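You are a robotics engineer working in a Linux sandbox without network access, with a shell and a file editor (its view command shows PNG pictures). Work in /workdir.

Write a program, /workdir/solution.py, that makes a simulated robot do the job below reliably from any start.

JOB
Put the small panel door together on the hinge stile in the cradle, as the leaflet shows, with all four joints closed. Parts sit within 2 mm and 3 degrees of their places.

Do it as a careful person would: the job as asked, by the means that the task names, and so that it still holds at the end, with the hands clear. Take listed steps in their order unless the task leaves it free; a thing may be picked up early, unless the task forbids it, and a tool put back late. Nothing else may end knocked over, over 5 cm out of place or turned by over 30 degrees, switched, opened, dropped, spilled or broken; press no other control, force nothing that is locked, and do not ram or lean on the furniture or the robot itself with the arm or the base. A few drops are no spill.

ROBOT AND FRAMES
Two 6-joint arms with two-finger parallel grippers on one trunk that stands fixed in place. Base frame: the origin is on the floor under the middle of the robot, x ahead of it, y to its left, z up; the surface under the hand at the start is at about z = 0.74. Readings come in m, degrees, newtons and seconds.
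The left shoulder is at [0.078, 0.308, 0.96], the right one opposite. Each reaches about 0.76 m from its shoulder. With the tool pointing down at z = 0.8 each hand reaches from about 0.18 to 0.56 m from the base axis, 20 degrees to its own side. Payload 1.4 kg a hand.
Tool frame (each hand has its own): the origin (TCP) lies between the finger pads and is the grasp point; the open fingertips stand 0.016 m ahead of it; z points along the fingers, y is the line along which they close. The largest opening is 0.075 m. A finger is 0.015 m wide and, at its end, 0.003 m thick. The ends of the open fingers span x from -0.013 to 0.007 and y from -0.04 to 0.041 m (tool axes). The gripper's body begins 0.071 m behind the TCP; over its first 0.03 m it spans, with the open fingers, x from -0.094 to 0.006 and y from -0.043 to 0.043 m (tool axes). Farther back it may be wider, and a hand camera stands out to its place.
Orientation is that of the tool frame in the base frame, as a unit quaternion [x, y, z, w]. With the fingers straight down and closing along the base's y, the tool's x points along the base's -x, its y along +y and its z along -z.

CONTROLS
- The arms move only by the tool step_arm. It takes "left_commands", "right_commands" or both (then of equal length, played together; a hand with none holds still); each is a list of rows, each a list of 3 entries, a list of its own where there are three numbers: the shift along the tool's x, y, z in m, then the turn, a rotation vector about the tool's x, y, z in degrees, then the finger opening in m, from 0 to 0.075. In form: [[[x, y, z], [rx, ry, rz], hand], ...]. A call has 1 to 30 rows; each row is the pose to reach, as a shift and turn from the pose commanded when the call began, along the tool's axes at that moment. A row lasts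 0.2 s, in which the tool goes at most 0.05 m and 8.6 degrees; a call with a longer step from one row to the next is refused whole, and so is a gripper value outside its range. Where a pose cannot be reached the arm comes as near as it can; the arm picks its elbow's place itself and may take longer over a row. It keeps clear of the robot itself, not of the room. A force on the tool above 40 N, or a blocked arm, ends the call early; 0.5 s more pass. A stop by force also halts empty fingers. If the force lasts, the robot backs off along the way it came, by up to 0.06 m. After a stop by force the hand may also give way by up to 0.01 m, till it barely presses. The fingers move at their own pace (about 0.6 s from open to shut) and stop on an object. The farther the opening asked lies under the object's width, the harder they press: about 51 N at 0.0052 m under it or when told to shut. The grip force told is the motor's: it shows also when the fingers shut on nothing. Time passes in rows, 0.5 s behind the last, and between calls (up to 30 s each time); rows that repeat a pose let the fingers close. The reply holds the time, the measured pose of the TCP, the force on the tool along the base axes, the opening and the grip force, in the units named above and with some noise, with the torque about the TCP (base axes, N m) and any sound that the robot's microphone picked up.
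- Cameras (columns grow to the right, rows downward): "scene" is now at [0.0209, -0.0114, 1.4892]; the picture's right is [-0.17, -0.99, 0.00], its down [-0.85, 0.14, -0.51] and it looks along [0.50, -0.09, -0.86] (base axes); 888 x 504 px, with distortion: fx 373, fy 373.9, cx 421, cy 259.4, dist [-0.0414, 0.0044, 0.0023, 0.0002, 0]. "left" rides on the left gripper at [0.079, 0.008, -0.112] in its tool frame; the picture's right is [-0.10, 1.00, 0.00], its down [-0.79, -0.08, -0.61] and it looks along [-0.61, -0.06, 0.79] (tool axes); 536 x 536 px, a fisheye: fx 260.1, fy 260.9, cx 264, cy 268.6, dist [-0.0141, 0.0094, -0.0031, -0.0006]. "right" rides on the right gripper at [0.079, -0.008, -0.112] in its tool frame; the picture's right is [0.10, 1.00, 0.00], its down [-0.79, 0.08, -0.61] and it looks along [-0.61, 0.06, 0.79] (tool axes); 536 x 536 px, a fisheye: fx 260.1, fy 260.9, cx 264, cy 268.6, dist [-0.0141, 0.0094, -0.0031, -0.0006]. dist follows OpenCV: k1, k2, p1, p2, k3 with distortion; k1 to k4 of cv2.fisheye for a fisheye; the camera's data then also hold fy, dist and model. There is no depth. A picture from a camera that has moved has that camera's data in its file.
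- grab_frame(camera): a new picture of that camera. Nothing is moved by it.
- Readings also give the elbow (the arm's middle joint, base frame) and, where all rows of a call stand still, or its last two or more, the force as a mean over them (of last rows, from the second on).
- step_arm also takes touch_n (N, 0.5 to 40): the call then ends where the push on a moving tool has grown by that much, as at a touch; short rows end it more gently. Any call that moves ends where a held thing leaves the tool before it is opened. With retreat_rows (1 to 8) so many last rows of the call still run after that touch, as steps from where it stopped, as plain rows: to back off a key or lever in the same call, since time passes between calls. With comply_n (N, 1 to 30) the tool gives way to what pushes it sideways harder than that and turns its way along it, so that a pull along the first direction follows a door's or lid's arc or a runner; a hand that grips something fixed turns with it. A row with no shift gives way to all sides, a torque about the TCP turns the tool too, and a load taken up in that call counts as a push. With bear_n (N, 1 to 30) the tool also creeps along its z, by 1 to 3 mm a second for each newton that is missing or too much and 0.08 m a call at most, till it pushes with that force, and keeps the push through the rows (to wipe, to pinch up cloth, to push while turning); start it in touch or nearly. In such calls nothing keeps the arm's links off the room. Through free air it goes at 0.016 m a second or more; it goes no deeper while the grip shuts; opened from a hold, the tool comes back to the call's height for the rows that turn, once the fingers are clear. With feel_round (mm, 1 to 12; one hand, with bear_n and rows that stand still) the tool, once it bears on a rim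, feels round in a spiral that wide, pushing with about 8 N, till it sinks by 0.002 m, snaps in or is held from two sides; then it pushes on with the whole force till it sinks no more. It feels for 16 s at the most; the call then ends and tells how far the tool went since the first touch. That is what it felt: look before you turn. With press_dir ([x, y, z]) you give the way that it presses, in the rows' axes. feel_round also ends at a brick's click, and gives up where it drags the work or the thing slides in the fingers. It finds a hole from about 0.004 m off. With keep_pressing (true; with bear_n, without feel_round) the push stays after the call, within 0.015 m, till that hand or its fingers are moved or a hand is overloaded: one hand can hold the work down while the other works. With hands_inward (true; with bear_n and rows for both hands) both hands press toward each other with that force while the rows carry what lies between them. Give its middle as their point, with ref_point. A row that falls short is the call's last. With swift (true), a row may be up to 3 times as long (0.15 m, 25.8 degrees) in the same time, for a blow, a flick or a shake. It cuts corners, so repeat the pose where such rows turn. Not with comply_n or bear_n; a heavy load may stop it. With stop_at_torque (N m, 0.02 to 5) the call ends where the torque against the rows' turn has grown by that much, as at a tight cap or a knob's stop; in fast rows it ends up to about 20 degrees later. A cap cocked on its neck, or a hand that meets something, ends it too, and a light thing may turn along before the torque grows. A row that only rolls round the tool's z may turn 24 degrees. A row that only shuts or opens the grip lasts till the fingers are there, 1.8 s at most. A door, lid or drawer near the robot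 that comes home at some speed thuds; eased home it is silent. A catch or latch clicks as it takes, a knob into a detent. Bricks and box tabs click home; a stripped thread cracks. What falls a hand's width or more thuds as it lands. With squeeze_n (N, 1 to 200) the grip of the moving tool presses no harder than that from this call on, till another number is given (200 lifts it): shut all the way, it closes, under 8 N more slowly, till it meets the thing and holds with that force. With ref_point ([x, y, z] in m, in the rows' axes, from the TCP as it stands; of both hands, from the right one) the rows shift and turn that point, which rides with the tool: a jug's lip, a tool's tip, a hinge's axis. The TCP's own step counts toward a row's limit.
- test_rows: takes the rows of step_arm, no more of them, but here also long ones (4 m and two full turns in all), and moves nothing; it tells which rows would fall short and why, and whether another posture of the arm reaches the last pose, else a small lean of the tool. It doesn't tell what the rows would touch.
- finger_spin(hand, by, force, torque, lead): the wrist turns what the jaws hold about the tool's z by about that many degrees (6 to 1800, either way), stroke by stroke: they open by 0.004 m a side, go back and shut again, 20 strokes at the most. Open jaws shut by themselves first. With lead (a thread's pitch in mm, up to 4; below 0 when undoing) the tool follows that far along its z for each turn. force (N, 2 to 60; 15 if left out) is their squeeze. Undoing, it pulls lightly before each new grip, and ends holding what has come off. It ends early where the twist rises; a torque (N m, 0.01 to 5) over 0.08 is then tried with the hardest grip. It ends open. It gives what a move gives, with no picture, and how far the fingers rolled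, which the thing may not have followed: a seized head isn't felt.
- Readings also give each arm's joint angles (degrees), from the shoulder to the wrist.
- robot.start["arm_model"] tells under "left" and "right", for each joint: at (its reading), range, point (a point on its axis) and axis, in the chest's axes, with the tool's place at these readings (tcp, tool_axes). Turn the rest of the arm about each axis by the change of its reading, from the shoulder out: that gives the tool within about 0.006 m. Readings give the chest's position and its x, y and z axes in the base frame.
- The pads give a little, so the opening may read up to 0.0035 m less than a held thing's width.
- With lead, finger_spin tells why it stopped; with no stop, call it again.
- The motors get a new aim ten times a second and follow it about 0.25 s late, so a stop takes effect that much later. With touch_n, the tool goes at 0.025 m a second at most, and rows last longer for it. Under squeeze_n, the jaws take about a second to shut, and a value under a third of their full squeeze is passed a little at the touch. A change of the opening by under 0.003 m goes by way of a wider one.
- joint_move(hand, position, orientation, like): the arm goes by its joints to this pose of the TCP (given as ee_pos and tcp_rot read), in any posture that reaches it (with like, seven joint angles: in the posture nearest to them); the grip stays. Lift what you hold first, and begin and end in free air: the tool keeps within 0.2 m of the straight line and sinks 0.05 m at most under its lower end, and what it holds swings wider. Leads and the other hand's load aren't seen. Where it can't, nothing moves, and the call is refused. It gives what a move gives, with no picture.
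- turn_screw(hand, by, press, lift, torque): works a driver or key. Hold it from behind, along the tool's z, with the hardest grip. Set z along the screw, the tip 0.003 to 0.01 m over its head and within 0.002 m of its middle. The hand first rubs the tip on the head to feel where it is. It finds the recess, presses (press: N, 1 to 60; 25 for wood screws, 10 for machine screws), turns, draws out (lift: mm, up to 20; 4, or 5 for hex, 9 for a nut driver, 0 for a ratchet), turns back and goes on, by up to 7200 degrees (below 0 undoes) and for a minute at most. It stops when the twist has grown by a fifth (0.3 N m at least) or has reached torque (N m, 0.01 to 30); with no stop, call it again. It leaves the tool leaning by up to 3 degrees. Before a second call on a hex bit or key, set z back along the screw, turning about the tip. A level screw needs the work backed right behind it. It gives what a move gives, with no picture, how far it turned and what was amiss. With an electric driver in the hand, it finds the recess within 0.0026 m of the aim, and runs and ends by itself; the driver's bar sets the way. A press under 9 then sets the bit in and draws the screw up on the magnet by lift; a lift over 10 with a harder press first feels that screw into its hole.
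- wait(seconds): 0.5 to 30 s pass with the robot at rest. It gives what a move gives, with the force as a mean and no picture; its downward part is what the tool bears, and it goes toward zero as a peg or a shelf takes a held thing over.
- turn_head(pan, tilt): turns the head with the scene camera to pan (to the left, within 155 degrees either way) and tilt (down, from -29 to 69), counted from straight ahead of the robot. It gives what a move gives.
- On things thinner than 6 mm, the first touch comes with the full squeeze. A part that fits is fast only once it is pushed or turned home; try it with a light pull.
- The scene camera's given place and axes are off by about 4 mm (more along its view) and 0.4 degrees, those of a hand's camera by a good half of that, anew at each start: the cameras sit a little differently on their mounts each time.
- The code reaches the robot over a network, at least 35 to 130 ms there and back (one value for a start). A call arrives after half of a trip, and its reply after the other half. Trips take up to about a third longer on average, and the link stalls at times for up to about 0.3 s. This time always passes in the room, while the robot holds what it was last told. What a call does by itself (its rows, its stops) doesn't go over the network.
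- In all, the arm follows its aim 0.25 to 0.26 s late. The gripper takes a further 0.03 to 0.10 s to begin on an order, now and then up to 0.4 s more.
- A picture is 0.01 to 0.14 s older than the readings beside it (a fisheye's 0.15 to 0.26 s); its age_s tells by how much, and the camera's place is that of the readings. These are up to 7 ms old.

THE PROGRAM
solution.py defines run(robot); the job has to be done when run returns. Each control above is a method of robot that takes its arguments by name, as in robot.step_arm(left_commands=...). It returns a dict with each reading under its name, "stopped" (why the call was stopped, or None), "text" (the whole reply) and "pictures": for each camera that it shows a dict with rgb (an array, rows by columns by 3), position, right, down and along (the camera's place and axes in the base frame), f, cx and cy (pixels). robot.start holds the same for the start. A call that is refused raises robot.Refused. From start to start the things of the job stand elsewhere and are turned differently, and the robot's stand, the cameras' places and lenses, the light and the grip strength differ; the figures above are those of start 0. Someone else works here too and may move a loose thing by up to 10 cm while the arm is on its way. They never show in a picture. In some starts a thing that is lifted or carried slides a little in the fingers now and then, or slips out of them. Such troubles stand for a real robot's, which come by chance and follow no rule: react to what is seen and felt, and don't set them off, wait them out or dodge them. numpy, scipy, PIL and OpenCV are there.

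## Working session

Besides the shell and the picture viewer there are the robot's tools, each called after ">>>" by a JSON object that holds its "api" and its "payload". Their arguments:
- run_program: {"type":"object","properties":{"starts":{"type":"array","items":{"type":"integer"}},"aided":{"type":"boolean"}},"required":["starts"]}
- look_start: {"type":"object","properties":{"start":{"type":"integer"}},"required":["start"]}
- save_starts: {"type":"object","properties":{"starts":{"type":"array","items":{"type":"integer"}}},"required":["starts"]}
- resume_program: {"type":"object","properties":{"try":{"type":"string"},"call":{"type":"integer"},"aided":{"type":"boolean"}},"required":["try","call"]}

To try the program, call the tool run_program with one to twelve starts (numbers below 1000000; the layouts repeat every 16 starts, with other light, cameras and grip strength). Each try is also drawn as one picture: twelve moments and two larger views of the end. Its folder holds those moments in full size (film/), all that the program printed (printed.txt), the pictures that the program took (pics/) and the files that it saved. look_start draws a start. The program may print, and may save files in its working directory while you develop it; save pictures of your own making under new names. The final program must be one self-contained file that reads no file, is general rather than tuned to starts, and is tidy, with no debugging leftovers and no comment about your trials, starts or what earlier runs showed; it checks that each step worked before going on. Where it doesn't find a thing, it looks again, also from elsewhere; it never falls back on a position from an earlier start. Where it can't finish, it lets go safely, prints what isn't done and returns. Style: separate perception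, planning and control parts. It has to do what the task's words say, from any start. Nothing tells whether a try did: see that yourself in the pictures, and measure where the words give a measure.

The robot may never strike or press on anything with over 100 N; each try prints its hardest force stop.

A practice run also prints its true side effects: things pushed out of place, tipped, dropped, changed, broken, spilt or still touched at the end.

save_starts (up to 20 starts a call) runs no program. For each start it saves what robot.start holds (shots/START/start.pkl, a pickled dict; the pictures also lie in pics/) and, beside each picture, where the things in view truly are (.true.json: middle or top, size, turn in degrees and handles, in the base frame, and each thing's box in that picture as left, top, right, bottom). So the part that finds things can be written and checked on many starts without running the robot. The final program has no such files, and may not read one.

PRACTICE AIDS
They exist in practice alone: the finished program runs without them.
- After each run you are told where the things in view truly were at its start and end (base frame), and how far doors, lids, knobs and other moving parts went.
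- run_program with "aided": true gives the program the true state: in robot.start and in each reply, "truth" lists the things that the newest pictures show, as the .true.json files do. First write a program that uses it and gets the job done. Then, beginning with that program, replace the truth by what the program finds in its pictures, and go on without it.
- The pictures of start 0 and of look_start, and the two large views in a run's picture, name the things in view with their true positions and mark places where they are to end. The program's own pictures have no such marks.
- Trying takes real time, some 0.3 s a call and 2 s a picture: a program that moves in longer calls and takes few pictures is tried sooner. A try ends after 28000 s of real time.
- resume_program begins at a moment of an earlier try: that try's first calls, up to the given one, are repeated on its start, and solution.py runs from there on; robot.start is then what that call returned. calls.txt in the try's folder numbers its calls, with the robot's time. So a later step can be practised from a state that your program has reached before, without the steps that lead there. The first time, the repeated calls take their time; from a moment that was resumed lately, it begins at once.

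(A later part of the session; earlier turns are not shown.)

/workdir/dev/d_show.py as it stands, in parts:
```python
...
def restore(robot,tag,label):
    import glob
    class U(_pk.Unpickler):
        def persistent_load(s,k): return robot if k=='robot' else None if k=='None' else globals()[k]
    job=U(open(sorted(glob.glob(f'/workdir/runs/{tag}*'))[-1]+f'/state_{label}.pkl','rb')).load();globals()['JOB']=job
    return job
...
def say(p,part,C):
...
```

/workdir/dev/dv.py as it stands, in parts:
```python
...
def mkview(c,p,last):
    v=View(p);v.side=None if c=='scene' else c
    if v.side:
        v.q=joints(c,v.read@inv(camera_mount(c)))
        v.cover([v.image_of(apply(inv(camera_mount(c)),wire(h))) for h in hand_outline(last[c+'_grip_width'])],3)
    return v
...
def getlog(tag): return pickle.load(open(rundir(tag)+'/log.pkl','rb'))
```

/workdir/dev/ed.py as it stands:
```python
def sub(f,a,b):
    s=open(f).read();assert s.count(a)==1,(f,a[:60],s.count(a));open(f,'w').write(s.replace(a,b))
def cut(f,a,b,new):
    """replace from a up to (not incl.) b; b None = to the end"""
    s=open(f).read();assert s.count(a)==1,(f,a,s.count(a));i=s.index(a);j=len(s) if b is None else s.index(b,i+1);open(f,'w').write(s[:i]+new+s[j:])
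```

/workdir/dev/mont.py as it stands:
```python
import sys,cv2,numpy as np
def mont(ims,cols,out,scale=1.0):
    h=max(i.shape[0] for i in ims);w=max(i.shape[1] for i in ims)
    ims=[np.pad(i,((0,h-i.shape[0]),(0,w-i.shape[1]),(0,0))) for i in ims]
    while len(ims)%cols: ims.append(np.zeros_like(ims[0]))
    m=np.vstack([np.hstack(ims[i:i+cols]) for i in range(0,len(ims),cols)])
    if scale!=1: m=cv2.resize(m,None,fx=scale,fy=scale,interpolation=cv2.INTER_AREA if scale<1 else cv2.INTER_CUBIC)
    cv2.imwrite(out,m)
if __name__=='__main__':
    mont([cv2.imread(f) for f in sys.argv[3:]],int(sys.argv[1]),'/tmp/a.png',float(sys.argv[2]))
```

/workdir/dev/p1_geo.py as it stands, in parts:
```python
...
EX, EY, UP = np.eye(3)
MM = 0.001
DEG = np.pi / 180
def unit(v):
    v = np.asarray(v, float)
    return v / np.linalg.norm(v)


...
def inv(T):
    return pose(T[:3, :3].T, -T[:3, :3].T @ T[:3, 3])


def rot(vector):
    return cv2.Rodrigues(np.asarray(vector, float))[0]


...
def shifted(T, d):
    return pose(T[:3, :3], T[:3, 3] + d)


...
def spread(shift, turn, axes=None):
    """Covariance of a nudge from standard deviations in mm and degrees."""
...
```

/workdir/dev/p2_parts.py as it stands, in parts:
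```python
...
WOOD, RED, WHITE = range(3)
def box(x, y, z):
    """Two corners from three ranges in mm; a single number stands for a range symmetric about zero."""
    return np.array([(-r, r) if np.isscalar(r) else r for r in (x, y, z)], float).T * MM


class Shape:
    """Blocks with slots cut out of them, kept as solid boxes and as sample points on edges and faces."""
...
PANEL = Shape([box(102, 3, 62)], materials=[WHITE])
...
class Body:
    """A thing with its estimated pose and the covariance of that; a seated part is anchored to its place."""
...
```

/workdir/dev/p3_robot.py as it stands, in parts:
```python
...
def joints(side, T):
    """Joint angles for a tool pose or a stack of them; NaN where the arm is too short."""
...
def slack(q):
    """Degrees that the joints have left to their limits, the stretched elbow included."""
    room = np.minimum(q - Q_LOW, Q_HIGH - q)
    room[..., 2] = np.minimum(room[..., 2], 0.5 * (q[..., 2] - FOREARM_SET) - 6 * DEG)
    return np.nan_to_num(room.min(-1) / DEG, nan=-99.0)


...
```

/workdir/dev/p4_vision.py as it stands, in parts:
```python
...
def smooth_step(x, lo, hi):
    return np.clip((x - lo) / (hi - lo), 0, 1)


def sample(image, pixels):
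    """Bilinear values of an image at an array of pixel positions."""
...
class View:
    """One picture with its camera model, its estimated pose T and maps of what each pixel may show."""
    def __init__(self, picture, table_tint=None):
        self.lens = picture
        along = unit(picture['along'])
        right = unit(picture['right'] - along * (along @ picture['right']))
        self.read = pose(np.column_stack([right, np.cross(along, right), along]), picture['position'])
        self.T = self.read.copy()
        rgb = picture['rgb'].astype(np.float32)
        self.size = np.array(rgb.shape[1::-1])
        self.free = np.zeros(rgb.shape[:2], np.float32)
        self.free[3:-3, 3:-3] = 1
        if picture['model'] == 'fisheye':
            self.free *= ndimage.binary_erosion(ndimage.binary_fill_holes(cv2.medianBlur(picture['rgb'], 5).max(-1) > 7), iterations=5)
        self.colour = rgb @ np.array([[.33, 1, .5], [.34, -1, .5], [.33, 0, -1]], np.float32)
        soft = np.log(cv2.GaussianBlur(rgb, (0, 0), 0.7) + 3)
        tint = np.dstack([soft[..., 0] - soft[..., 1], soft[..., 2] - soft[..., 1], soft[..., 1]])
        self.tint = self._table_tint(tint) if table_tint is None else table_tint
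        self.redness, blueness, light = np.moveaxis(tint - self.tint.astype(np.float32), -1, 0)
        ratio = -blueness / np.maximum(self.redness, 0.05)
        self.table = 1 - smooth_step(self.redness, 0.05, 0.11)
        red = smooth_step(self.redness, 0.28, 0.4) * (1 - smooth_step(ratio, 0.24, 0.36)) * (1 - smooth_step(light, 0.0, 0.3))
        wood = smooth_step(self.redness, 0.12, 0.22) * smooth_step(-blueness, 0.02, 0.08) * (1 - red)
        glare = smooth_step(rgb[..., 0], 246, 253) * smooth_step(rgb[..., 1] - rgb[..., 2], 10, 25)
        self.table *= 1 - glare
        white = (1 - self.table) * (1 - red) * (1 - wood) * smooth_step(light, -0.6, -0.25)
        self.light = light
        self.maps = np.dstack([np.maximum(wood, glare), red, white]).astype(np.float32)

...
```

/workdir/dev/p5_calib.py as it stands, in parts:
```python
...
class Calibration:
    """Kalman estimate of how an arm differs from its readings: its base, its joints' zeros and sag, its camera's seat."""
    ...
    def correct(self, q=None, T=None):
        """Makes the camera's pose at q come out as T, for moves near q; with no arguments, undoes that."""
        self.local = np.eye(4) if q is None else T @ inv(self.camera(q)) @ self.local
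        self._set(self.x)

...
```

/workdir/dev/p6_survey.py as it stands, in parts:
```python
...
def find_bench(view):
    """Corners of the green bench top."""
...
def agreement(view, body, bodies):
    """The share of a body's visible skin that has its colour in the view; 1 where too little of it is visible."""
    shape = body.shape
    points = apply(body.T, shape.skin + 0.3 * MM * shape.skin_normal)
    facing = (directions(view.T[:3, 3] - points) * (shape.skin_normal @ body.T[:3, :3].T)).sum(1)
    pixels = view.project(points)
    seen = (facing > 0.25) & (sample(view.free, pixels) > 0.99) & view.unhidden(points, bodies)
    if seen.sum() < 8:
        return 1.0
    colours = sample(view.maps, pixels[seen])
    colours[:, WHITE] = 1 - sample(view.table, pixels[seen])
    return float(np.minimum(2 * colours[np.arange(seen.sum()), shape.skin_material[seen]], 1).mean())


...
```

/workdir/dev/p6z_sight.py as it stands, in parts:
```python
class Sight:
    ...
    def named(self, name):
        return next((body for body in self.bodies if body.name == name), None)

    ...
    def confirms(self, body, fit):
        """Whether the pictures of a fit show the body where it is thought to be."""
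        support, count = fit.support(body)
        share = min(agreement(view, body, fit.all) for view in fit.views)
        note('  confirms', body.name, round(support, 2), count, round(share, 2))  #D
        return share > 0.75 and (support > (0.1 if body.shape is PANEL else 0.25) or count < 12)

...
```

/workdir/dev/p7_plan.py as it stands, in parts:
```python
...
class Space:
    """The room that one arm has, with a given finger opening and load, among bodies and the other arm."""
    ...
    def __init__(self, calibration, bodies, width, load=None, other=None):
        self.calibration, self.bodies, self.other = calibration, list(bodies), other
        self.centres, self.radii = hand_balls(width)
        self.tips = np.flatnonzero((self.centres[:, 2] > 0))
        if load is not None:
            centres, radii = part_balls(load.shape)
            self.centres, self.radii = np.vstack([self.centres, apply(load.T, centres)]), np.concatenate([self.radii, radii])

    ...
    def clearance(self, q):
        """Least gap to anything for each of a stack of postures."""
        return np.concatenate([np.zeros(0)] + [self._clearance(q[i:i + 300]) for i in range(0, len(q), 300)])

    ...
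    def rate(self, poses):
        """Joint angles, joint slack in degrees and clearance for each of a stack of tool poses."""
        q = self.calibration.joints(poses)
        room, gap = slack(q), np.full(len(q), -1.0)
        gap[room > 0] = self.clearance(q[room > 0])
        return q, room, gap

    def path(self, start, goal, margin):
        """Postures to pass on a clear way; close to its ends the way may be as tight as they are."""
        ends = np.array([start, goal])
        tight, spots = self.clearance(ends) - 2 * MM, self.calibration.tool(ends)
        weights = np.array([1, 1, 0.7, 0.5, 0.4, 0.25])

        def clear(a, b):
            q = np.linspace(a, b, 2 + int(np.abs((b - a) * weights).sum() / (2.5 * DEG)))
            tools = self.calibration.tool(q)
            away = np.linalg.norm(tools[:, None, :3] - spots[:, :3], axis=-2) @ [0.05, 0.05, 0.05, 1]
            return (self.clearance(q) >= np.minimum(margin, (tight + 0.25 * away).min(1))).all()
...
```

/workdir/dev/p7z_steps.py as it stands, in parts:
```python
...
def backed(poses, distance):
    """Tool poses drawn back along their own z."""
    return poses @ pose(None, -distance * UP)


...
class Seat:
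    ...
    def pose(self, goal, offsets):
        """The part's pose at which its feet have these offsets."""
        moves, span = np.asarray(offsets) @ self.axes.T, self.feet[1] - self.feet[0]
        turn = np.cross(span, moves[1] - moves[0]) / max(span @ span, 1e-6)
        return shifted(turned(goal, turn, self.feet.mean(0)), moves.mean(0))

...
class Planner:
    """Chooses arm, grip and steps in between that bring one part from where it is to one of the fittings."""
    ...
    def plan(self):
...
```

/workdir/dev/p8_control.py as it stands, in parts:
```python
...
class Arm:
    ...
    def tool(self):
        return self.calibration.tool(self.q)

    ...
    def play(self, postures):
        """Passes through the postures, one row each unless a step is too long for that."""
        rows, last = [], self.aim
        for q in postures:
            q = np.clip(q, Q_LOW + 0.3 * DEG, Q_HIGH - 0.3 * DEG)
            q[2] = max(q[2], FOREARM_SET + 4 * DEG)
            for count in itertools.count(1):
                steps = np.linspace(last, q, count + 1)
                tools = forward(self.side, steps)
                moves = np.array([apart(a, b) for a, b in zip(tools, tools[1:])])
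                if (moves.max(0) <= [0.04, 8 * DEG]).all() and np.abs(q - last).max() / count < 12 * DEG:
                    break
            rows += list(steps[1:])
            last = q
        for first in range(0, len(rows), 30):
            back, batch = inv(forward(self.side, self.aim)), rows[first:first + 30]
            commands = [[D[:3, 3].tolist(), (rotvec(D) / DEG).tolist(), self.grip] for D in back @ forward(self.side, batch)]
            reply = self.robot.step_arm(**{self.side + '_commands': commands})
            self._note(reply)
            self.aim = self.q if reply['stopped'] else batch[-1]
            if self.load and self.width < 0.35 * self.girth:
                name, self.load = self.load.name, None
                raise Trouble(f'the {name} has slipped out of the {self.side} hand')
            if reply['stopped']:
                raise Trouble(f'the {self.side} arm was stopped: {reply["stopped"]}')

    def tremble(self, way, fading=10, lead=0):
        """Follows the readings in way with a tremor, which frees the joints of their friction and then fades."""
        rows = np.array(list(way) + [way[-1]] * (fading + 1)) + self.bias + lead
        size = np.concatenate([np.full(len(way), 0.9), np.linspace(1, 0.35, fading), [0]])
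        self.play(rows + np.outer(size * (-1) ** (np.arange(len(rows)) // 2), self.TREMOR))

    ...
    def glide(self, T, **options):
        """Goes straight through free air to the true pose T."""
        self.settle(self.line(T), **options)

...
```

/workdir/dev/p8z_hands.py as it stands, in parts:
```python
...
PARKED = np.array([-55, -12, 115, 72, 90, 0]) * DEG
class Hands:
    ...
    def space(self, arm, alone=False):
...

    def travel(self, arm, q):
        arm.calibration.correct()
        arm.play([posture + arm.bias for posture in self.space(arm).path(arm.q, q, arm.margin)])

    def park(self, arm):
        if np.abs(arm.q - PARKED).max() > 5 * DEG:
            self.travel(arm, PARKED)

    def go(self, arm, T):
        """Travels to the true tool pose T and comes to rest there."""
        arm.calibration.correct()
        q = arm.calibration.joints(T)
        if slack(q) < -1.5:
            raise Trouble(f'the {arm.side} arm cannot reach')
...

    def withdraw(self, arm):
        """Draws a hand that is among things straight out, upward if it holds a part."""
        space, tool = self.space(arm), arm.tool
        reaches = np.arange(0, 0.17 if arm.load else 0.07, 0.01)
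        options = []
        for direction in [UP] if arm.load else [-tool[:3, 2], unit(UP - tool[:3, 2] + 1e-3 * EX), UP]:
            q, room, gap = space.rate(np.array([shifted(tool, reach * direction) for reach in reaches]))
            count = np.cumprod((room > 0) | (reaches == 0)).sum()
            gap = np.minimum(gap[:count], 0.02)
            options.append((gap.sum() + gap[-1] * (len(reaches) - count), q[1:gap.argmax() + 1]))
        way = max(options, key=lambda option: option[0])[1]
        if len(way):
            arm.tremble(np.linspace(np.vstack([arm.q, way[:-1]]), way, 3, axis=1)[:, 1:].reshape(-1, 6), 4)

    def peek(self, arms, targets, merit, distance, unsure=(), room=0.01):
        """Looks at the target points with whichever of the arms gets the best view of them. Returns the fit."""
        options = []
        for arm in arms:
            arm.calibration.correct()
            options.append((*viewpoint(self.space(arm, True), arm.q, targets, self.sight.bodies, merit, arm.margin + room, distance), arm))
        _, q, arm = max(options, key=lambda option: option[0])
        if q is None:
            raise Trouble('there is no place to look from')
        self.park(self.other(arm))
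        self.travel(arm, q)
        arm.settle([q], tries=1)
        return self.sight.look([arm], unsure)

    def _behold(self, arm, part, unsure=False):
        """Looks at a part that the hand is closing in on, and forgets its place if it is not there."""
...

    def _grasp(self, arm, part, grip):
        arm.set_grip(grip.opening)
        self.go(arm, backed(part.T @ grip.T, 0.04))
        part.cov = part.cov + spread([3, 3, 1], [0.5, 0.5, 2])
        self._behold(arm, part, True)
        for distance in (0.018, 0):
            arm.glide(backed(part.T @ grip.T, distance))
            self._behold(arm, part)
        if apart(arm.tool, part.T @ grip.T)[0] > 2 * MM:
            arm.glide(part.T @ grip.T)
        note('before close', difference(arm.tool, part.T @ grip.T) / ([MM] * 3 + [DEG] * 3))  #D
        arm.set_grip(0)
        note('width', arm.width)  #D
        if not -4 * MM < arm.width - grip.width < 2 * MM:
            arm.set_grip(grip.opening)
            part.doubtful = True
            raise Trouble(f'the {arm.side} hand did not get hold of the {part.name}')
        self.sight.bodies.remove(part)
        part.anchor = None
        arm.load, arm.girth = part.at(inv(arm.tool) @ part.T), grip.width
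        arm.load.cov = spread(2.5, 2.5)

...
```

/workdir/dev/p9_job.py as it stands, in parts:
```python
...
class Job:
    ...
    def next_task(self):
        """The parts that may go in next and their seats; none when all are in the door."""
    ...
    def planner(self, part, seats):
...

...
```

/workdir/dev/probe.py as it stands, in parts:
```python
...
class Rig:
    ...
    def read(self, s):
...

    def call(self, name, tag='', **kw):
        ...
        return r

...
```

```bash
cd /workdir/dev; cat > n.sh <<'E'
#!/bin/bash
# n.sh tag [pattern] [from] [to]
d=$(ls -d /workdir/runs/*$1 | tail -1)
awk -F'[][]' -v a=${3:-0} -v b=${4:-9999} '$2+0>=a && $2+0<=b' $d/notes.txt | grep -E "${2:-PLAN|TROUB|STOP|REFUS|HOLD|placed|JOINT}" | cut -c1-${W:-150}
E
chmod +x n.sh; for s in 50 53 54; do echo == $s; ./n.sh 016_start$s | awk '!s[substr($0,index($0," "),40)]++'; done; ./n.sh 016_start50 . 146 153; ls /workdir/runs/016_start50/*.pkl
```

```text
== 50
[39] PLAN rail 2 -0.5 take r w45/73 at[  0 -11  16] tilt0; fit r x-0.1 z[ 0 10  0] short 0
[80] placed [-0.3  0.1  0.2 -0.3  0.1  0.2] est-true [0.4 1.2 0.2] tilt 180
[91] PLAN rail 1 -0.6 take l w45/73 at[ 0 11 30] tilt7; fit l x0.1 z[ 0 10  1] short 0
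[134] placed [-0.2  0.2  0.9 -0.2  0.2  0.9] est-true [ 0.3 -0.3  0.9] tilt 0
[138] PLAN panel -0.6 take r w6/34 at[-38   0  41] tilt52; fit r x-0.0 z[-8  0 -6] short 12
[139] TROUBLE no clear way for the right arm
== 53
[40] PLAN rail 2 -1.3 take l w45/56 at[ 0 11 47] tilt1; fit l x0.1 z[ 0 10  0] short 0
[99] placed [0.3 0.3 0.8 0.3 0.3 0.8] est-true [-0.4  0.5  0.8] tilt 0
[102] PLAN rail 1 -0.5 take l w45/73 at[  0 -13   3] tilt22; fit l x-0.1 z[ 0  9 -4] short 0
[117] STOP stopped in row 11 (left hand): the held thing left the tool; the commanded pose is now the measured one
[117] TROUBLE the rail 1 has slipped out of the left hand
[127] PLAN rail 1 -0.8 take l w45/63 at[  0 -11  48] tilt8; fit l x-0.1 z[ 0 10 -1] short 0
[170] placed [0.1 0.2 0.1 0.1 0.2 0.1] est-true [0.7 1.  0.1] tilt 180
[174] PLAN panel -0.9 take r w6/34 at[-39   0  57] tilt68; fit r x0.0 z[-9  0 -4] short 12
[185] STOP stopped in row 15 (right hand): the held thing left the tool; the commanded pose is now the measured one
[185] TROUBLE the panel has slipped out of the right hand
[195] PLAN panel -0.9 take r w6/34 at[54  0 48] tilt67; fit r x0.0 z[-9  0 -4] short 25
[196] TROUBLE no clear way for the right arm
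== 54
[49] PLAN rail 2 -0.4 take l w45/73 at[ 0  7 34] tilt3; fit l x0.1 z[ 0  9 -4] short 0
[66] STOP stopped in row 21 (left hand): the held thing left the tool; the commanded pose is now the measured one
[66] TROUBLE the rail 2 has slipped out of the left hand
[80] PLAN rail 1 -2.4 take l w45/63 at[ 0  9 53] tilt45; lay [0.4 0.4]
[106] placed [ 2.2 -1.4  0.1  2.2 -1.4  0.1] est-true [-4.1 -0.2  0.6] tilt 90
[108] PLAN rail 1 -0.5 take l w45/73 at[ 0 13 -3] tilt23; fit l x-0.1 z[ 0  9 -4] short 0
[161] placed [0.3 0.3 0.1 0.3 0.3 0.1] est-true [0.8 0.6 0.1] tilt 180
[165] PLAN rail 2 -1.1 take l w19/47 at[15  0 46] tilt7; HAND [ 0.5 -0.1  1. ] to w19 at[ -6   0 -37]; fit r x0.1 z[-7  0 -7] short 0
[183] TROUBLE no clear way for the right arm
[187] HOLDING rail 2 True
[205] HOLDING rail 2 False
[205] TROUBLE there is no place to put the rail 2 down
[146] stock panel rest:0.99 panel:1.00 stile:1.00 rail rest:1.00 rail 2:1.00 rail 1:1.00
[146] PLAN panel -0.6 take r w6/34 at[-38   0  41] tilt52; fit r x-0.0 z[-8  0 -6] short 12
[147] TROUBLE no clear way for the right arm
[150] stock panel rest:0.99 panel:1.00 stile:1.00 rail rest:1.00 rail 2:1.00 rail 1:1.00
[150] PLAN panel -0.6 take r w6/34 at[-38   0  41] tilt52; fit r x-0.0 z[-8  0 -6] short 12
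[151] TROUBLE no clear way for the right arm
/workdir/runs/016_start50/faces.pkl
/workdir/runs/016_start50/log.pkl
/workdir/runs/016_start50/state_done134.pkl
/workdir/runs/016_start50/state_done80.pkl
/workdir/runs/016_start50/state_hover_r1.pkl
/workdir/runs/016_start50/state_hover_r2.pkl
```

```bash
cd /workdir/dev; cat > slips.py <<'E'
from dv import *
for d in sorted(glob.glob('../runs/0[1-9][0-9]_*/log.pkl')):
    if int(d.split('/')[2][:3])<int(sys.argv[1]): continue
    txt=open(d.replace('log.pkl','notes.txt')).read()
    if 'left the tool' not in txt and 'slipped' not in txt: continue
    L=pickle.load(open(d,'rb'))
    for i,(n,k,r) in enumerate(L):
        if r.get('stopped') and 'left the tool' in r['stopped']:
            s='left' if 'left_commands' in k else 'right'
            j=i
            while not(L[j][0]=='step_arm' and s+'_commands' in L[j][1] and L[j][1][s+'_commands'][0][2]>0): j-=1
            while not(L[j][0]=='step_arm' and s+'_commands' in L[j][1] and L[j][1][s+'_commands'][0][2]==0): j+=1
            g=L[j][2];print(d.split('/')[2],i,'gripped at',j,'w',g[s+'_grip_width'],'F',g[s+'_grip_force'],'dt',round(r['time']-g['time'],1),'move',(np.array(r[s+'_ee_pos'])-g[s+'_ee_pos'])*1e3,r.get('sound',''))
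E
python slips.py 15; ./n.sh 016_start49 | awk '!s[substr($0,index($0," "),40)]++' | head -40
```

```text
015_start29 144 gripped at 143 w 0.0054 F 57.8 dt 4.0 move [-3.2 -0.3 27.8] 
016_start49 77 gripped at 74 w 0.0441 F 57.6 dt 10.0 move [ 121.4 -109.3  191.2] 
016_start49 271 gripped at 268 w 0.044 F 57.8 dt 10.1 move [  45.  -567.8  170.8] 
016_start53 117 gripped at 114 w 0.0442 F 51.2 dt 7.2 move [ 58.7  16.9 116.7] 
016_start53 185 gripped at 184 w 0.0051 F 50.8 dt 3.4 move [-0.8  0.  32.3] 
016_start54 66 gripped at 63 w 0.0443 F 49.7 dt 9.6 move [  31.4 -307.2  166.6] 
[45] PLAN rail 1 -0.5 take l w45/73 at[ 0 11 16] tilt0; fit l x0.1 z[ 0 10  0] short 0
[50] TROUBLE the rail 1 is not where it was
[77] STOP stopped in row 24 (left hand): the held thing left the tool; the commanded pose is now the measured one
[77] TROUBLE the rail 1 has slipped out of the left hand
[87] PLAN rail 1 -0.5 take r w45/73 at[  0  11 -16] tilt0; fit r x-0.1 z[ 0 10  0] short 0
[161] TROUBLE the rail 1 does not go in
[167] HOLDING rail 1 True
[216] placed [0.3 0.1 0.9 0.3 0.1 0.9] est-true [1.  0.4 0.9] tilt 180
[226] PLAN rail 2 -2.8 take l w45/56 at[  0 -11  -2] tilt15; lay [0.5 0.5]
[252] placed [-0.8  0.6  0.  -0.8  0.6  0. ] est-true [-0.3 -1.7  0.5] tilt 90
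[254] PLAN rail 2 -0.5 take l w45/73 at[  0 -11 -16] tilt0; fit l x0.1 z[ 0 10  0] short 0
[271] STOP stopped in row 23 (left hand): the held thing left the tool; the commanded pose is now the measured one
[271] TROUBLE the rail 2 has slipped out of the left hand
[282] PLAN rail 2 -12.3 drag l by [-31.3 -14.3   4. ] tilt 43 w0.055
[295] PLAN rail 2 -12.1 drag l by [-7.   2.9  2.2] tilt 52 w0.055
[308] PLAN rail 2 -12.1 drag l by [-5.   9.9 -2.1] tilt 43 w0.055
[334] PLAN rail 2 -12.1 drag l by [-0.4  0.5  5.1] tilt 52 w0.055
[360] PLAN rail 2 -12.1 drag l by [ -1.7 -20.7  -1.1] tilt 52 w0.055
[373] PLAN rail 2 -12.1 drag l by [ 2.1  2.8 -3. ] tilt 52 w0.055
[425] PLAN rail 2 -12.1 drag l by [0.2 5.7 5.3] tilt 43 w0.055
[490] PLAN rail 2 -12.1 drag l by [ 0.2 -9.5 -4.1] tilt 52 w0.055
[560] PLAN rail 2 -12.1 drag l by [-7.2 12.   5.9] tilt 52 w0.055
[585] PLAN rail 2 -12.1 drag l by [-1.5 -5.7 -5. ] tilt 43 w0.055
[674] PLAN rail 2 -12.2 drag l by [ 5.5 27.6  3.6] tilt 52 w0.055
```

```bash
cd /workdir/dev; cat >> dv.py <<'E'

class _Dummy:
    Refused=type('Refused',(Exception,),{})
def state(tag,label):
    return restore(_Dummy(),tag,label)
E
cat > t.py <<'E'
from dv import *
J=state('016_start50','done134')
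for a in J.arms.values(): a.q=PARKED.copy()
parts,seats=J.next_task();p=J.planner(parts[0],seats).plan();print(say(p,parts[0],J.sight.named('cradle').T))
g=p.steps[0][2];arm=J.arms['right'];arm.width=g.opening
q=arm.calibration.joints(backed(parts[0].T@g.T,.04));sp=J.hands.space(arm)
print(q/DEG,slack(q),sp.clearance(np.array([arm.q,q]))*1e3,arm.margin)
print(sp.clearance(np.linspace(arm.q,q,30))*1e3)
print(Space(arm.calibration,[],.03).clearance(np.linspace(arm.q,q,30))*1e3)
print(arm.calibration.tool(q))
E
python t.py
```

```text
-0.6 take r w6/34 at[-38   0  41] tilt52; fit r x-0.0 z[-8  0 -6] short 12
[  0.61  -0.07 145.1  -18.76  94.68   4.25] 29.89824973104619 [29.28 14.  ] 0.02035
[29.28 34.05 39.58 45.71 52.27 59.2  66.42 73.84 81.39 89.04 89.06 84.77 81.55 79.41 78.38 78.41 79.42 75.26 70.8  67.4  65.22 63.44 53.1  42.58 31.83 20.92 10.23 -0.84
  1.38 14.  ]
[ 29.28  34.05  39.58  45.71  52.27  59.2   66.42  73.84  81.39  89.04  89.06  84.77  81.55  79.41  78.38  78.41  79.42  81.3   83.92  87.14  90.83  94.85  99.08 103.42
 107.79 112.09 116.22 120.02 123.03 118.57]
[[-0.61  0.1   0.79  0.43]
 [ 0.06  1.   -0.07 -0.3 ]
 [-0.79  0.   -0.61  0.88]
 [ 0.    0.    0.    1.  ]]
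```

```bash
cd /workdir/dev; cat > e.py <<'E'
from ed import *
sub('p7_plan.py',"self.calibration, self.bodies, self.other = calibration, list(bodies), other","self.calibration, self.bodies, self.other, self.loaded = calibration, list(bodies), other, load is not None")
sub('p7_plan.py','''    def path(self, start, goal, margin):
        """Postures to pass on a clear way; close to its ends the way may be as tight as they are."""
''','''    def way_out(self, q, margin):
        """Postures, from q on, along the straight line that best leads into the open; a part in a seat goes up."""
        tool, first = self.calibration.tool(q), self.clearance(q[None])[0]
        back, reaches = -tool[:3, 2], np.arange(0, 0.17 if self.loaded else 0.11, 0.005)
        ways = [UP] if self.loaded and first < 0 else [back, unit(UP + back + 1e-3 * EX), UP, unit(UP - EX)]
        best = -np.inf, q[None]
        for direction in ways if first < margin else []:
            way, room, gap = self.rate(np.array([shifted(tool, reach * direction) for reach in reaches]))
            way[0], gap[0], room[0] = q, first, 1
            count = np.cumprod((room > 0) & ((gap > first - 2 * MM) | (len(ways) == 1))).sum()
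            gap = np.minimum(gap[:count], margin)
            best = max(best, (gap.sum() + gap.max() * (len(reaches) - count), way[:gap.argmax() + 1]), key=lambda option: option[0])
        return best[1]

    def path(self, start, goal, margin):
        """Postures to pass on a clear way: straight out of a tight start, through the open, and straight into a tight goal."""
        out, back = self.way_out(start, margin), self.way_out(goal, margin)[::-1]
        return [*out[1::2], out[-1], *self._crossing(out[-1], back[0], margin), *back[1:-1:2], goal]

    def _crossing(self, start, goal, margin):
        """Postures to pass on a clear way; close to its ends the way may be as tight as they are."""
''')
cut('p8z_hands.py',"    def withdraw(self","    def peek(self",'''    def withdraw(self, arm):
        """Draws a hand that is among things straight out."""
        arm.tremble(self.space(arm).way_out(arm.q, 0.02), 4)

''')
sub('p8z_hands.py','''        self.go(arm, backed(part.T @ grip.T, 0.04))
        part.cov = part.cov + spread([3, 3, 1], [0.5, 0.5, 2])
        self._behold(arm, part, True)
        for distance in (0.018, 0):
            arm.glide(backed(part.T @ grip.T, distance))
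            self._behold(arm, part)
''','''        arm.calibration.correct()
        stops = [backed(grip.T, distance) for distance in (0.04, 0.018, 0)]
        way = self.space(arm).way_out(arm.calibration.joints(part.T @ stops[0]), 0.02)
        if len(way) > 2:
            stops.insert(0, inv(part.T) @ arm.calibration.tool(way[-1]))
        self.go(arm, part.T @ stops[0])
        part.cov = part.cov + spread([3, 3, 1], [0.5, 0.5, 2])
        self._behold(arm, part, True)
        for stop in stops[1:]:
            arm.glide(part.T @ stop)
            self._behold(arm, part)
''')
E
python e.py; cat >> t.py <<'E'
t=time.time();w=sp.path(arm.q,q,arm.margin);print(np.array(w)/DEG,time.time()-t)
E
python t.py | tail -12; W=200 ./n.sh 016_start48 "discover|TROUB|confirms|marks|PLAN|stock" 25 95
```

```text
 107.79 112.09 116.22 120.02 123.03 118.57]
[[-0.61  0.1   0.79  0.43]
 [ 0.06  1.   -0.07 -0.3 ]
 [-0.79  0.   -0.61  0.88]
 [ 0.    0.    0.    1.  ]]
[[-55.   -12.   115.    72.    90.     0.  ]
 [  3.55 -30.2  135.65  21.22  88.26   4.6 ]
 [  0.58  -5.16 141.32  -9.87  94.66   4.23]
 [  0.58  -4.4  142.01 -11.31  94.66   4.24]
 [  0.59  -2.78 143.31 -14.25  94.67   4.24]
 [  0.6   -1.01 144.53 -17.25  94.68   4.25]
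 [  0.61  -0.07 145.1  -18.76  94.68   4.25]] 0.04959845542907715
[31] marks 1.0 [[0, 0, 4, 18], [47, 100, 0, 0], [0, 0, 5, 100]]
[39] marks -1.0 [[0, 0, 0, 0], [0, 0, 0, 0], [0, 0, 29, 57], [0, 0, 32, 55], [0, 0, 34, 69], [2, 15, 0, 0], [0, 0, 93, 100]]
[39] PLAN rail 2 -3.3 drag l by [-50.5   6.   47. ] tilt 43 w0.055
[44]   confirms rail 2 0.56 239 0.71
[44] TROUBLE the rail 2 is not where it was
[49] stock panel rest:1.00 panel:1.00 stile:0.83 rail rest:1.00 rail 1:1.00 rail 2:0.98
[56] discover rail 2 ([0.82, 0.64, 314.0, 1.53], array([659.2,  81.3, 750.2]), array([-0., 10.,  0.]))
[63] marks 1.0 [[79, 100, 0, 0], [0, 0, 2, 13]]
[63] PLAN rail 2 -3.3 drag l by [-50.5   6.   47. ] tilt 43 w0.055
[69]   confirms rail 2 0.62 238 0.99
[75]   confirms rail 2 0.62 197 0.74
[75] TROUBLE the rail 2 is not where it was
[80] stock panel rest:1.00 panel:1.00 stile:0.84 rail rest:1.00 rail 1:1.00 rail 2:1.00
[87] discover rail 2 ([0.82, 0.61, 290.0, 1.5], array([628.9,  92.4, 749.8]), array([-0., 10.,  0.]))
[95] marks 1.0 [[126, 100, 0, 0], [0, 0, 2, 31]]
[95] PLAN rail 2 -2.7 drag l by [-32.2  91.1 -29.1] tilt 43 w0.055
```

```bash
cd /workdir/dev; cat > v.py <<'E'
# v.py tag call [call...] -> /tmp/a.jpg of the fit pictures
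import cv2,numpy as np,glob,sys
d=sorted(glob.glob('/workdir/runs/*'+sys.argv[1]))[-1]
a=[cv2.imread(f)[:820] for c in sys.argv[2:] for f in sorted(glob.glob(f'{d}/fit{int(c):03d}_*.jpg'))]
n=min(len(a),2 if len(a) in(2,4) else 3);a+=[a[0]*0]*(-len(a)%n)
im=np.vstack([np.hstack(a[i:i+n]) for i in range(0,len(a),n)]);s=min(1,1400/im.shape[1])
cv2.imwrite('/tmp/a.jpg',cv2.resize(im,None,fx=s,fy=s,interpolation=cv2.INTER_AREA))
E
python v.py 016_start48 44 75
```

```text
(no output)
```

View /tmp/a.jpg

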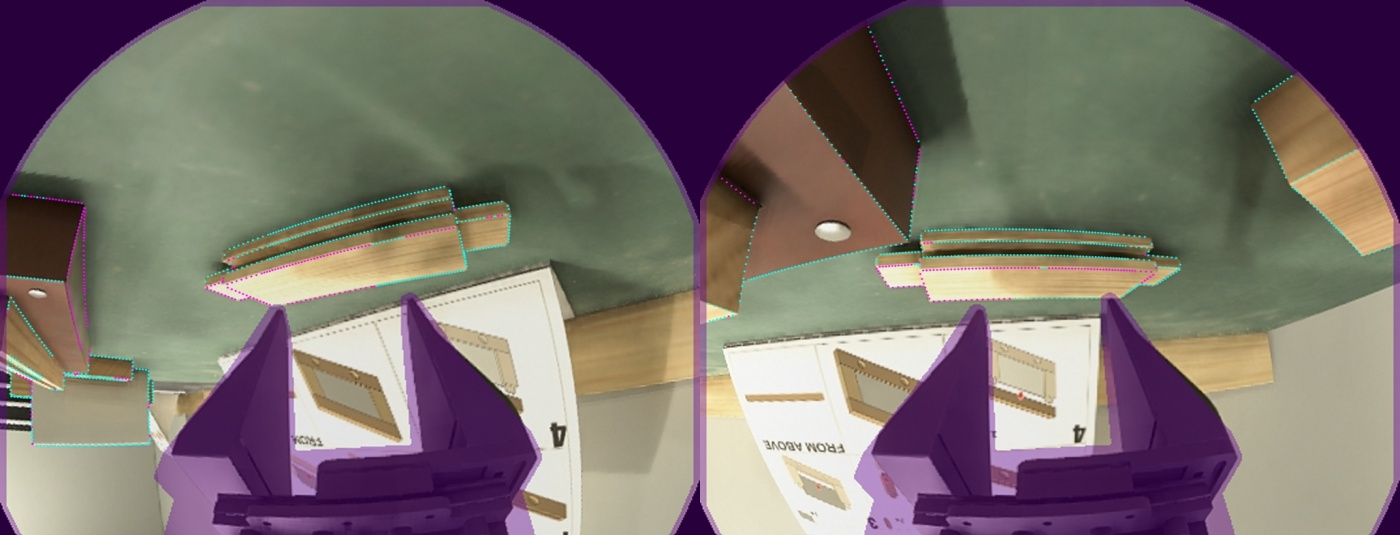

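```bash
cd /workdir/dev; cat > e.py <<'E'
from ed import *
sub('p4_vision.py',"        self.light = light\n","        self.light, self.blank = light, smooth_step(rgb[..., 0], 240, 252)\n")
sub('p6_survey.py',"    colours[:, WHITE] = 1 - sample(view.table, pixels[seen])\n","    colours[:, WHITE] = 1 - sample(view.table, pixels[seen])\n    colours += sample(view.blank, pixels[seen])[:, None]\n")
sub('p6z_sight.py',"return share > 0.75 and (support","return share > (0.6 if support > 0.5 else 0.75) and (support")
E
python e.py; ./n.sh 016_start55 | awk '!s[substr($0,index($0," "),50)]++' | head -30; echo; ./n.sh 016_start52
```

```text
[39] PLAN rail 2 -3.6 drag l by [ -1.1  42.3 -57.7] tilt 43 w0.055
[58] PLAN rail 2 -2.9 drag l by [-63.5 -59.2 -22.5] tilt 43 w0.055
[70] PLAN rail 2 -2.1 drag l by [ -6.9 -34.1 -16.9] tilt 43 w0.055
[82] PLAN rail 2 -2.3 drag l by [-10.  -13.2  -6.9] tilt 33 w0.055
[95] PLAN rail 2 -2.4 drag l by [-1.5 -5.7 -5. ] tilt 33 w0.055
[108] PLAN rail 2 -2.3 drag l by [-1.5 -5.7 -5. ] tilt 33 w0.055
[134] PLAN rail 2 -2.2 drag l by [-1.5 -5.7 -5. ] tilt 43 w0.055
[146] PLAN rail 2 -2.1 drag l by [-1.5 -5.7 -5. ] tilt 43 w0.055
[172] PLAN rail 2 -2.0 drag l by [-1.5 -5.7 -5. ] tilt 43 w0.055
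[247] PLAN rail 2 -1.9 drag l by [-1.5 -5.7 -5. ] tilt 33 w0.055
[434] PLAN rail 2 -1.5 take l w45/63 at[  0  -7 -27] tilt30; fit l x-0.1 z[ 0  9 -5] short 0
[446] TROUBLE the left arm is held back
[451] PLAN rail 2 -1.3 take l w45/63 at[  0 -10   3] tilt23; fit l x-0.1 z[ 0  9 -4] short 0
[491] placed [0.6 0.3 0.1 0.6 0.3 0.1] est-true [ 1.2 -0.4  0.1] tilt 180
[494] PLAN rail 1 -1.8 take l w45/73 at[ 0 11 -6] tilt45; lay [0.5 0.4]
[519] placed [ 0.8 -0.9  0.1  0.8 -0.9  0.1] est-true [-0.6 -2.1  0.6] tilt 90
[521] PLAN rail 1 -0.5 take l w45/73 at[ 0 11 16] tilt0; fit l x0.1 z[ 0 10  0] short 0
[574] placed [0.5 0.6 0.1 0.5 0.6 0.1] est-true [1.1 0.6 0.1] tilt 0
[578] PLAN panel -0.9 take l w6/34 at[-54   0  48] tilt67; fit l x0.0 z[ 9  0 -4] short 25
[579] TROUBLE no clear way for the left arm

[40] PLAN rail 1 -12.9 drag r by [-32.1  11.5  -0. ] tilt 43 w0
[55] PLAN rail 1 -12.4 drag r by [-30.2  -0.7 -10.2] tilt 43 w0.055
[68] PLAN rail 1 -12.2 drag r by [-15.4  -6.4  -5.8] tilt 43 w0.055
[81] PLAN rail 1 -12.2 drag r by [-4.9  6.  -8.4] tilt 43 w0.055
[94] PLAN rail 1 -4.1 drag r by [ 34.1 -94.3 -47.9] tilt 43 w0.055
[107] PLAN rail 1 -3.6 drag r by [  4.1  -2.6 -20.3] tilt 43 w0.055
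[120] PLAN rail 2 -2.7 take l w45/56 at[  0 -10  -4] tilt30; lay [0.5 0.4]
[145] placed [0.1 0.1 0.  0.1 0.1 0. ] est-true [-1.2 -6.   0.5] tilt 90
[147] PLAN rail 1 -2.2 take r w45/73 at[  0 -11   6] tilt45; lay [ 0.4 -0. ]
[173] placed [0.9 0.9 0.3 0.9 0.9 0.3] est-true [-1.5 -1.9  0.8] tilt 90
[175] PLAN rail 1 -0.4 take l w45/73 at[  0 -11 -16] tilt0; fit l x0.1 z[ 0 10  0] short 0
[233] placed [-0.5  0.1  0.8 -0.5  0.1  0.8] est-true [-0.   0.4  0.8] tilt 0
[237] PLAN rail 2 -0.5 take l w45/73 at[  0 -11   1] tilt7; fit l x-0.1 z[ 0 10 -1] short 0
[275] placed [-0.2  0.2  0.3 -0.2  0.2  0.3] est-true [0.5 0.6 0.3] tilt 180
[278] PLAN panel -2.1 take l w6/34 at[-86   0  55] tilt83; fit l x0.0 z[10  0 -1] short 40
[287] TROUBLE the left arm cannot reach
[293] PLAN panel -2.4 take l w6/34 at[-102    0   55] tilt82; fit l x0.0 z[10  0 -1] short 40
[363] TROUBLE the panel does not go in
[369] HOLDING panel True
[431] placed [0. 0. 0. 0. 0. 0.] est-true [0. 0. 1.] tilt 0
[434] PLAN stile -1.0 take r w19/47 at[-29   0  18] tilt60; fit r x0.0 z[-9  0 -5] short 0
[494] placed [0.5 1.1 0.4 0.5 0.1 0.8] est-true [0.4 0.6 1.1] tilt 180
[500] JOINTS [0.6 0.5] (np.float64(0.5767008279251932), np.int64(157)) est-true [0.8 0.  1. ] tilt 180
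```

```bash
cd /workdir/dev; cat > t.py <<'E'
from dv import *
for s in range(48,56):
    L=getlog(f'016_start{s}');v=View([r for n,k,r in L if n=='grab_frame'][0]['pictures']['scene']);b=find_bench(v)
    e=np.roll(b,-1,0)-b;l=np.linalg.norm(e,axis=1);f=[(b[i,:2].round(3).tolist(),(b[i]+e[i])[:2].round(3).tolist()) for i in range(len(b)) if l[i]>.2 and b[i,0]<.4 and (b[i]+e[i])[0]<.4]
    print(s,f,b[:,1].min().round(2),b[:,1].max().round(2),b[:,0].max().round(2))
G=Planner.GRIPS[PANEL];XF=.29
slab=Body('b',Shape([box((XF*1e3,900),900,(600,740))]),np.eye(4))
TABLE_Z=0.6
for side in ('right',):
  c=Calibration(side);sp=Space(c,[slab],.034)
  for yaw in (0,45,90,135):
    row=[]
    for y in np.arange(-.5,.45,.1):
        T=pose(rot(UP*yaw*DEG)@rot(EX*np.pi/2),[XF+.022,y,.743]);q,room,gap=sp.rate(T@G.poses);ok=(room>3)&(gap>.008)
        row.append(f'{ok.sum()}/{room[ok].max(initial=0):.0f}')
    print(side,yaw,row)
E
python t.py
```

```text
48 [([0.295, 0.422], [0.295, -0.615])] -0.71 0.5 0.97
49 [([0.346, 0.591], [0.346, 0.313]), ([0.346, 0.313], [0.345, -0.564])] -0.58 0.63 1.01
50 [([0.286, 0.434], [0.281, -0.626])] -0.66 0.55 0.95
51 [([0.341, 0.526], [0.336, -0.598])] -0.62 0.59 1.0
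52 [([0.353, 0.409], [0.352, -0.418]), ([0.352, -0.418], [0.353, -0.646])] -0.66 0.54 1.02
53 [([0.293, 0.354], [0.295, -0.216]), ([0.295, -0.216], [0.296, -0.505])] -0.51 0.68 0.96
54 [([0.345, 0.63], [0.343, 0.31]), ([0.343, 0.31], [0.34, -0.551])] -0.56 0.65 1.01
55 [([0.299, 0.531], [0.302, -0.617])] -0.68 0.54 0.97
right 0 ['0/0', '0/0', '0/0', '0/0', '0/0', '0/0', '0/0', '0/0', '0/0', '0/0']
right 45 ['0/0', '0/0', '0/0', '0/0', '0/0', '0/0', '0/0', '0/0', '0/0', '0/0']
right 90 ['0/0', '0/0', '0/0', '0/0', '0/0', '0/0', '0/0', '0/0', '0/0', '0/0']
right 135 ['0/0', '0/0', '0/0', '0/0', '0/0', '0/0', '0/0', '0/0', '0/0', '0/0']
```

```bash
cd /workdir/dev; cat > t.py <<'E'
from dv import *
import dv
G=Planner.GRIPS[PANEL]
dv.TABLE_Z=0.6
for XF in (.285,.335):
  slab=Body('b',Shape([box((XF*1e3,900),900,(600,740))]),np.eye(4))
  c=Calibration('right');sp=Space(c,[slab],.034)
  for yaw in (0,45,90,135):
    row=[]
    for y in np.arange(-.5,.45,.1):
        T=pose(rot(UP*yaw*DEG)@rot(EX*np.pi/2),[XF+.025,y,.743]);q,room,gap=sp.rate(T@G.poses);ok=(room>3)&(gap>.008)
        row.append(f'{ok.sum()}/{room[ok].max(initial=0):.0f}')
    print(XF,yaw,row)
E
python t.py
```

```text
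0.285 0 ['153/22', '389/28', '432/28', '112/28', '0/0', '0/0', '23/9', '207/20', '328/20', '137/20']
0.285 45 ['0/0', '17/11', '73/28', '60/28', '0/0', '0/0', '2/5', '75/19', '271/20', '171/20']
0.285 90 ['0/0', '0/0', '0/0', '0/0', '0/0', '0/0', '24/16', '105/20', '121/20', '60/20']
0.285 135 ['0/0', '86/28', '129/28', '32/16', '0/0', '0/0', '35/14', '169/20', '268/20', '17/13']
0.335 0 ['60/14', '177/24', '154/25', '14/20', '0/0', '0/0', '52/13', '269/20', '371/20', '117/20']
0.335 45 ['0/0', '8/8', '58/25', '14/16', '0/0', '0/0', '13/8', '110/20', '320/20', '151/20']
0.335 90 ['0/0', '0/0', '0/0', '0/0', '0/0', '2/5', '46/18', '138/20', '144/20', '52/20']
0.335 135 ['0/0', '14/16', '98/25', '25/13', '0/0', '1/4', '64/15', '213/20', '264/20', '5/9']
```

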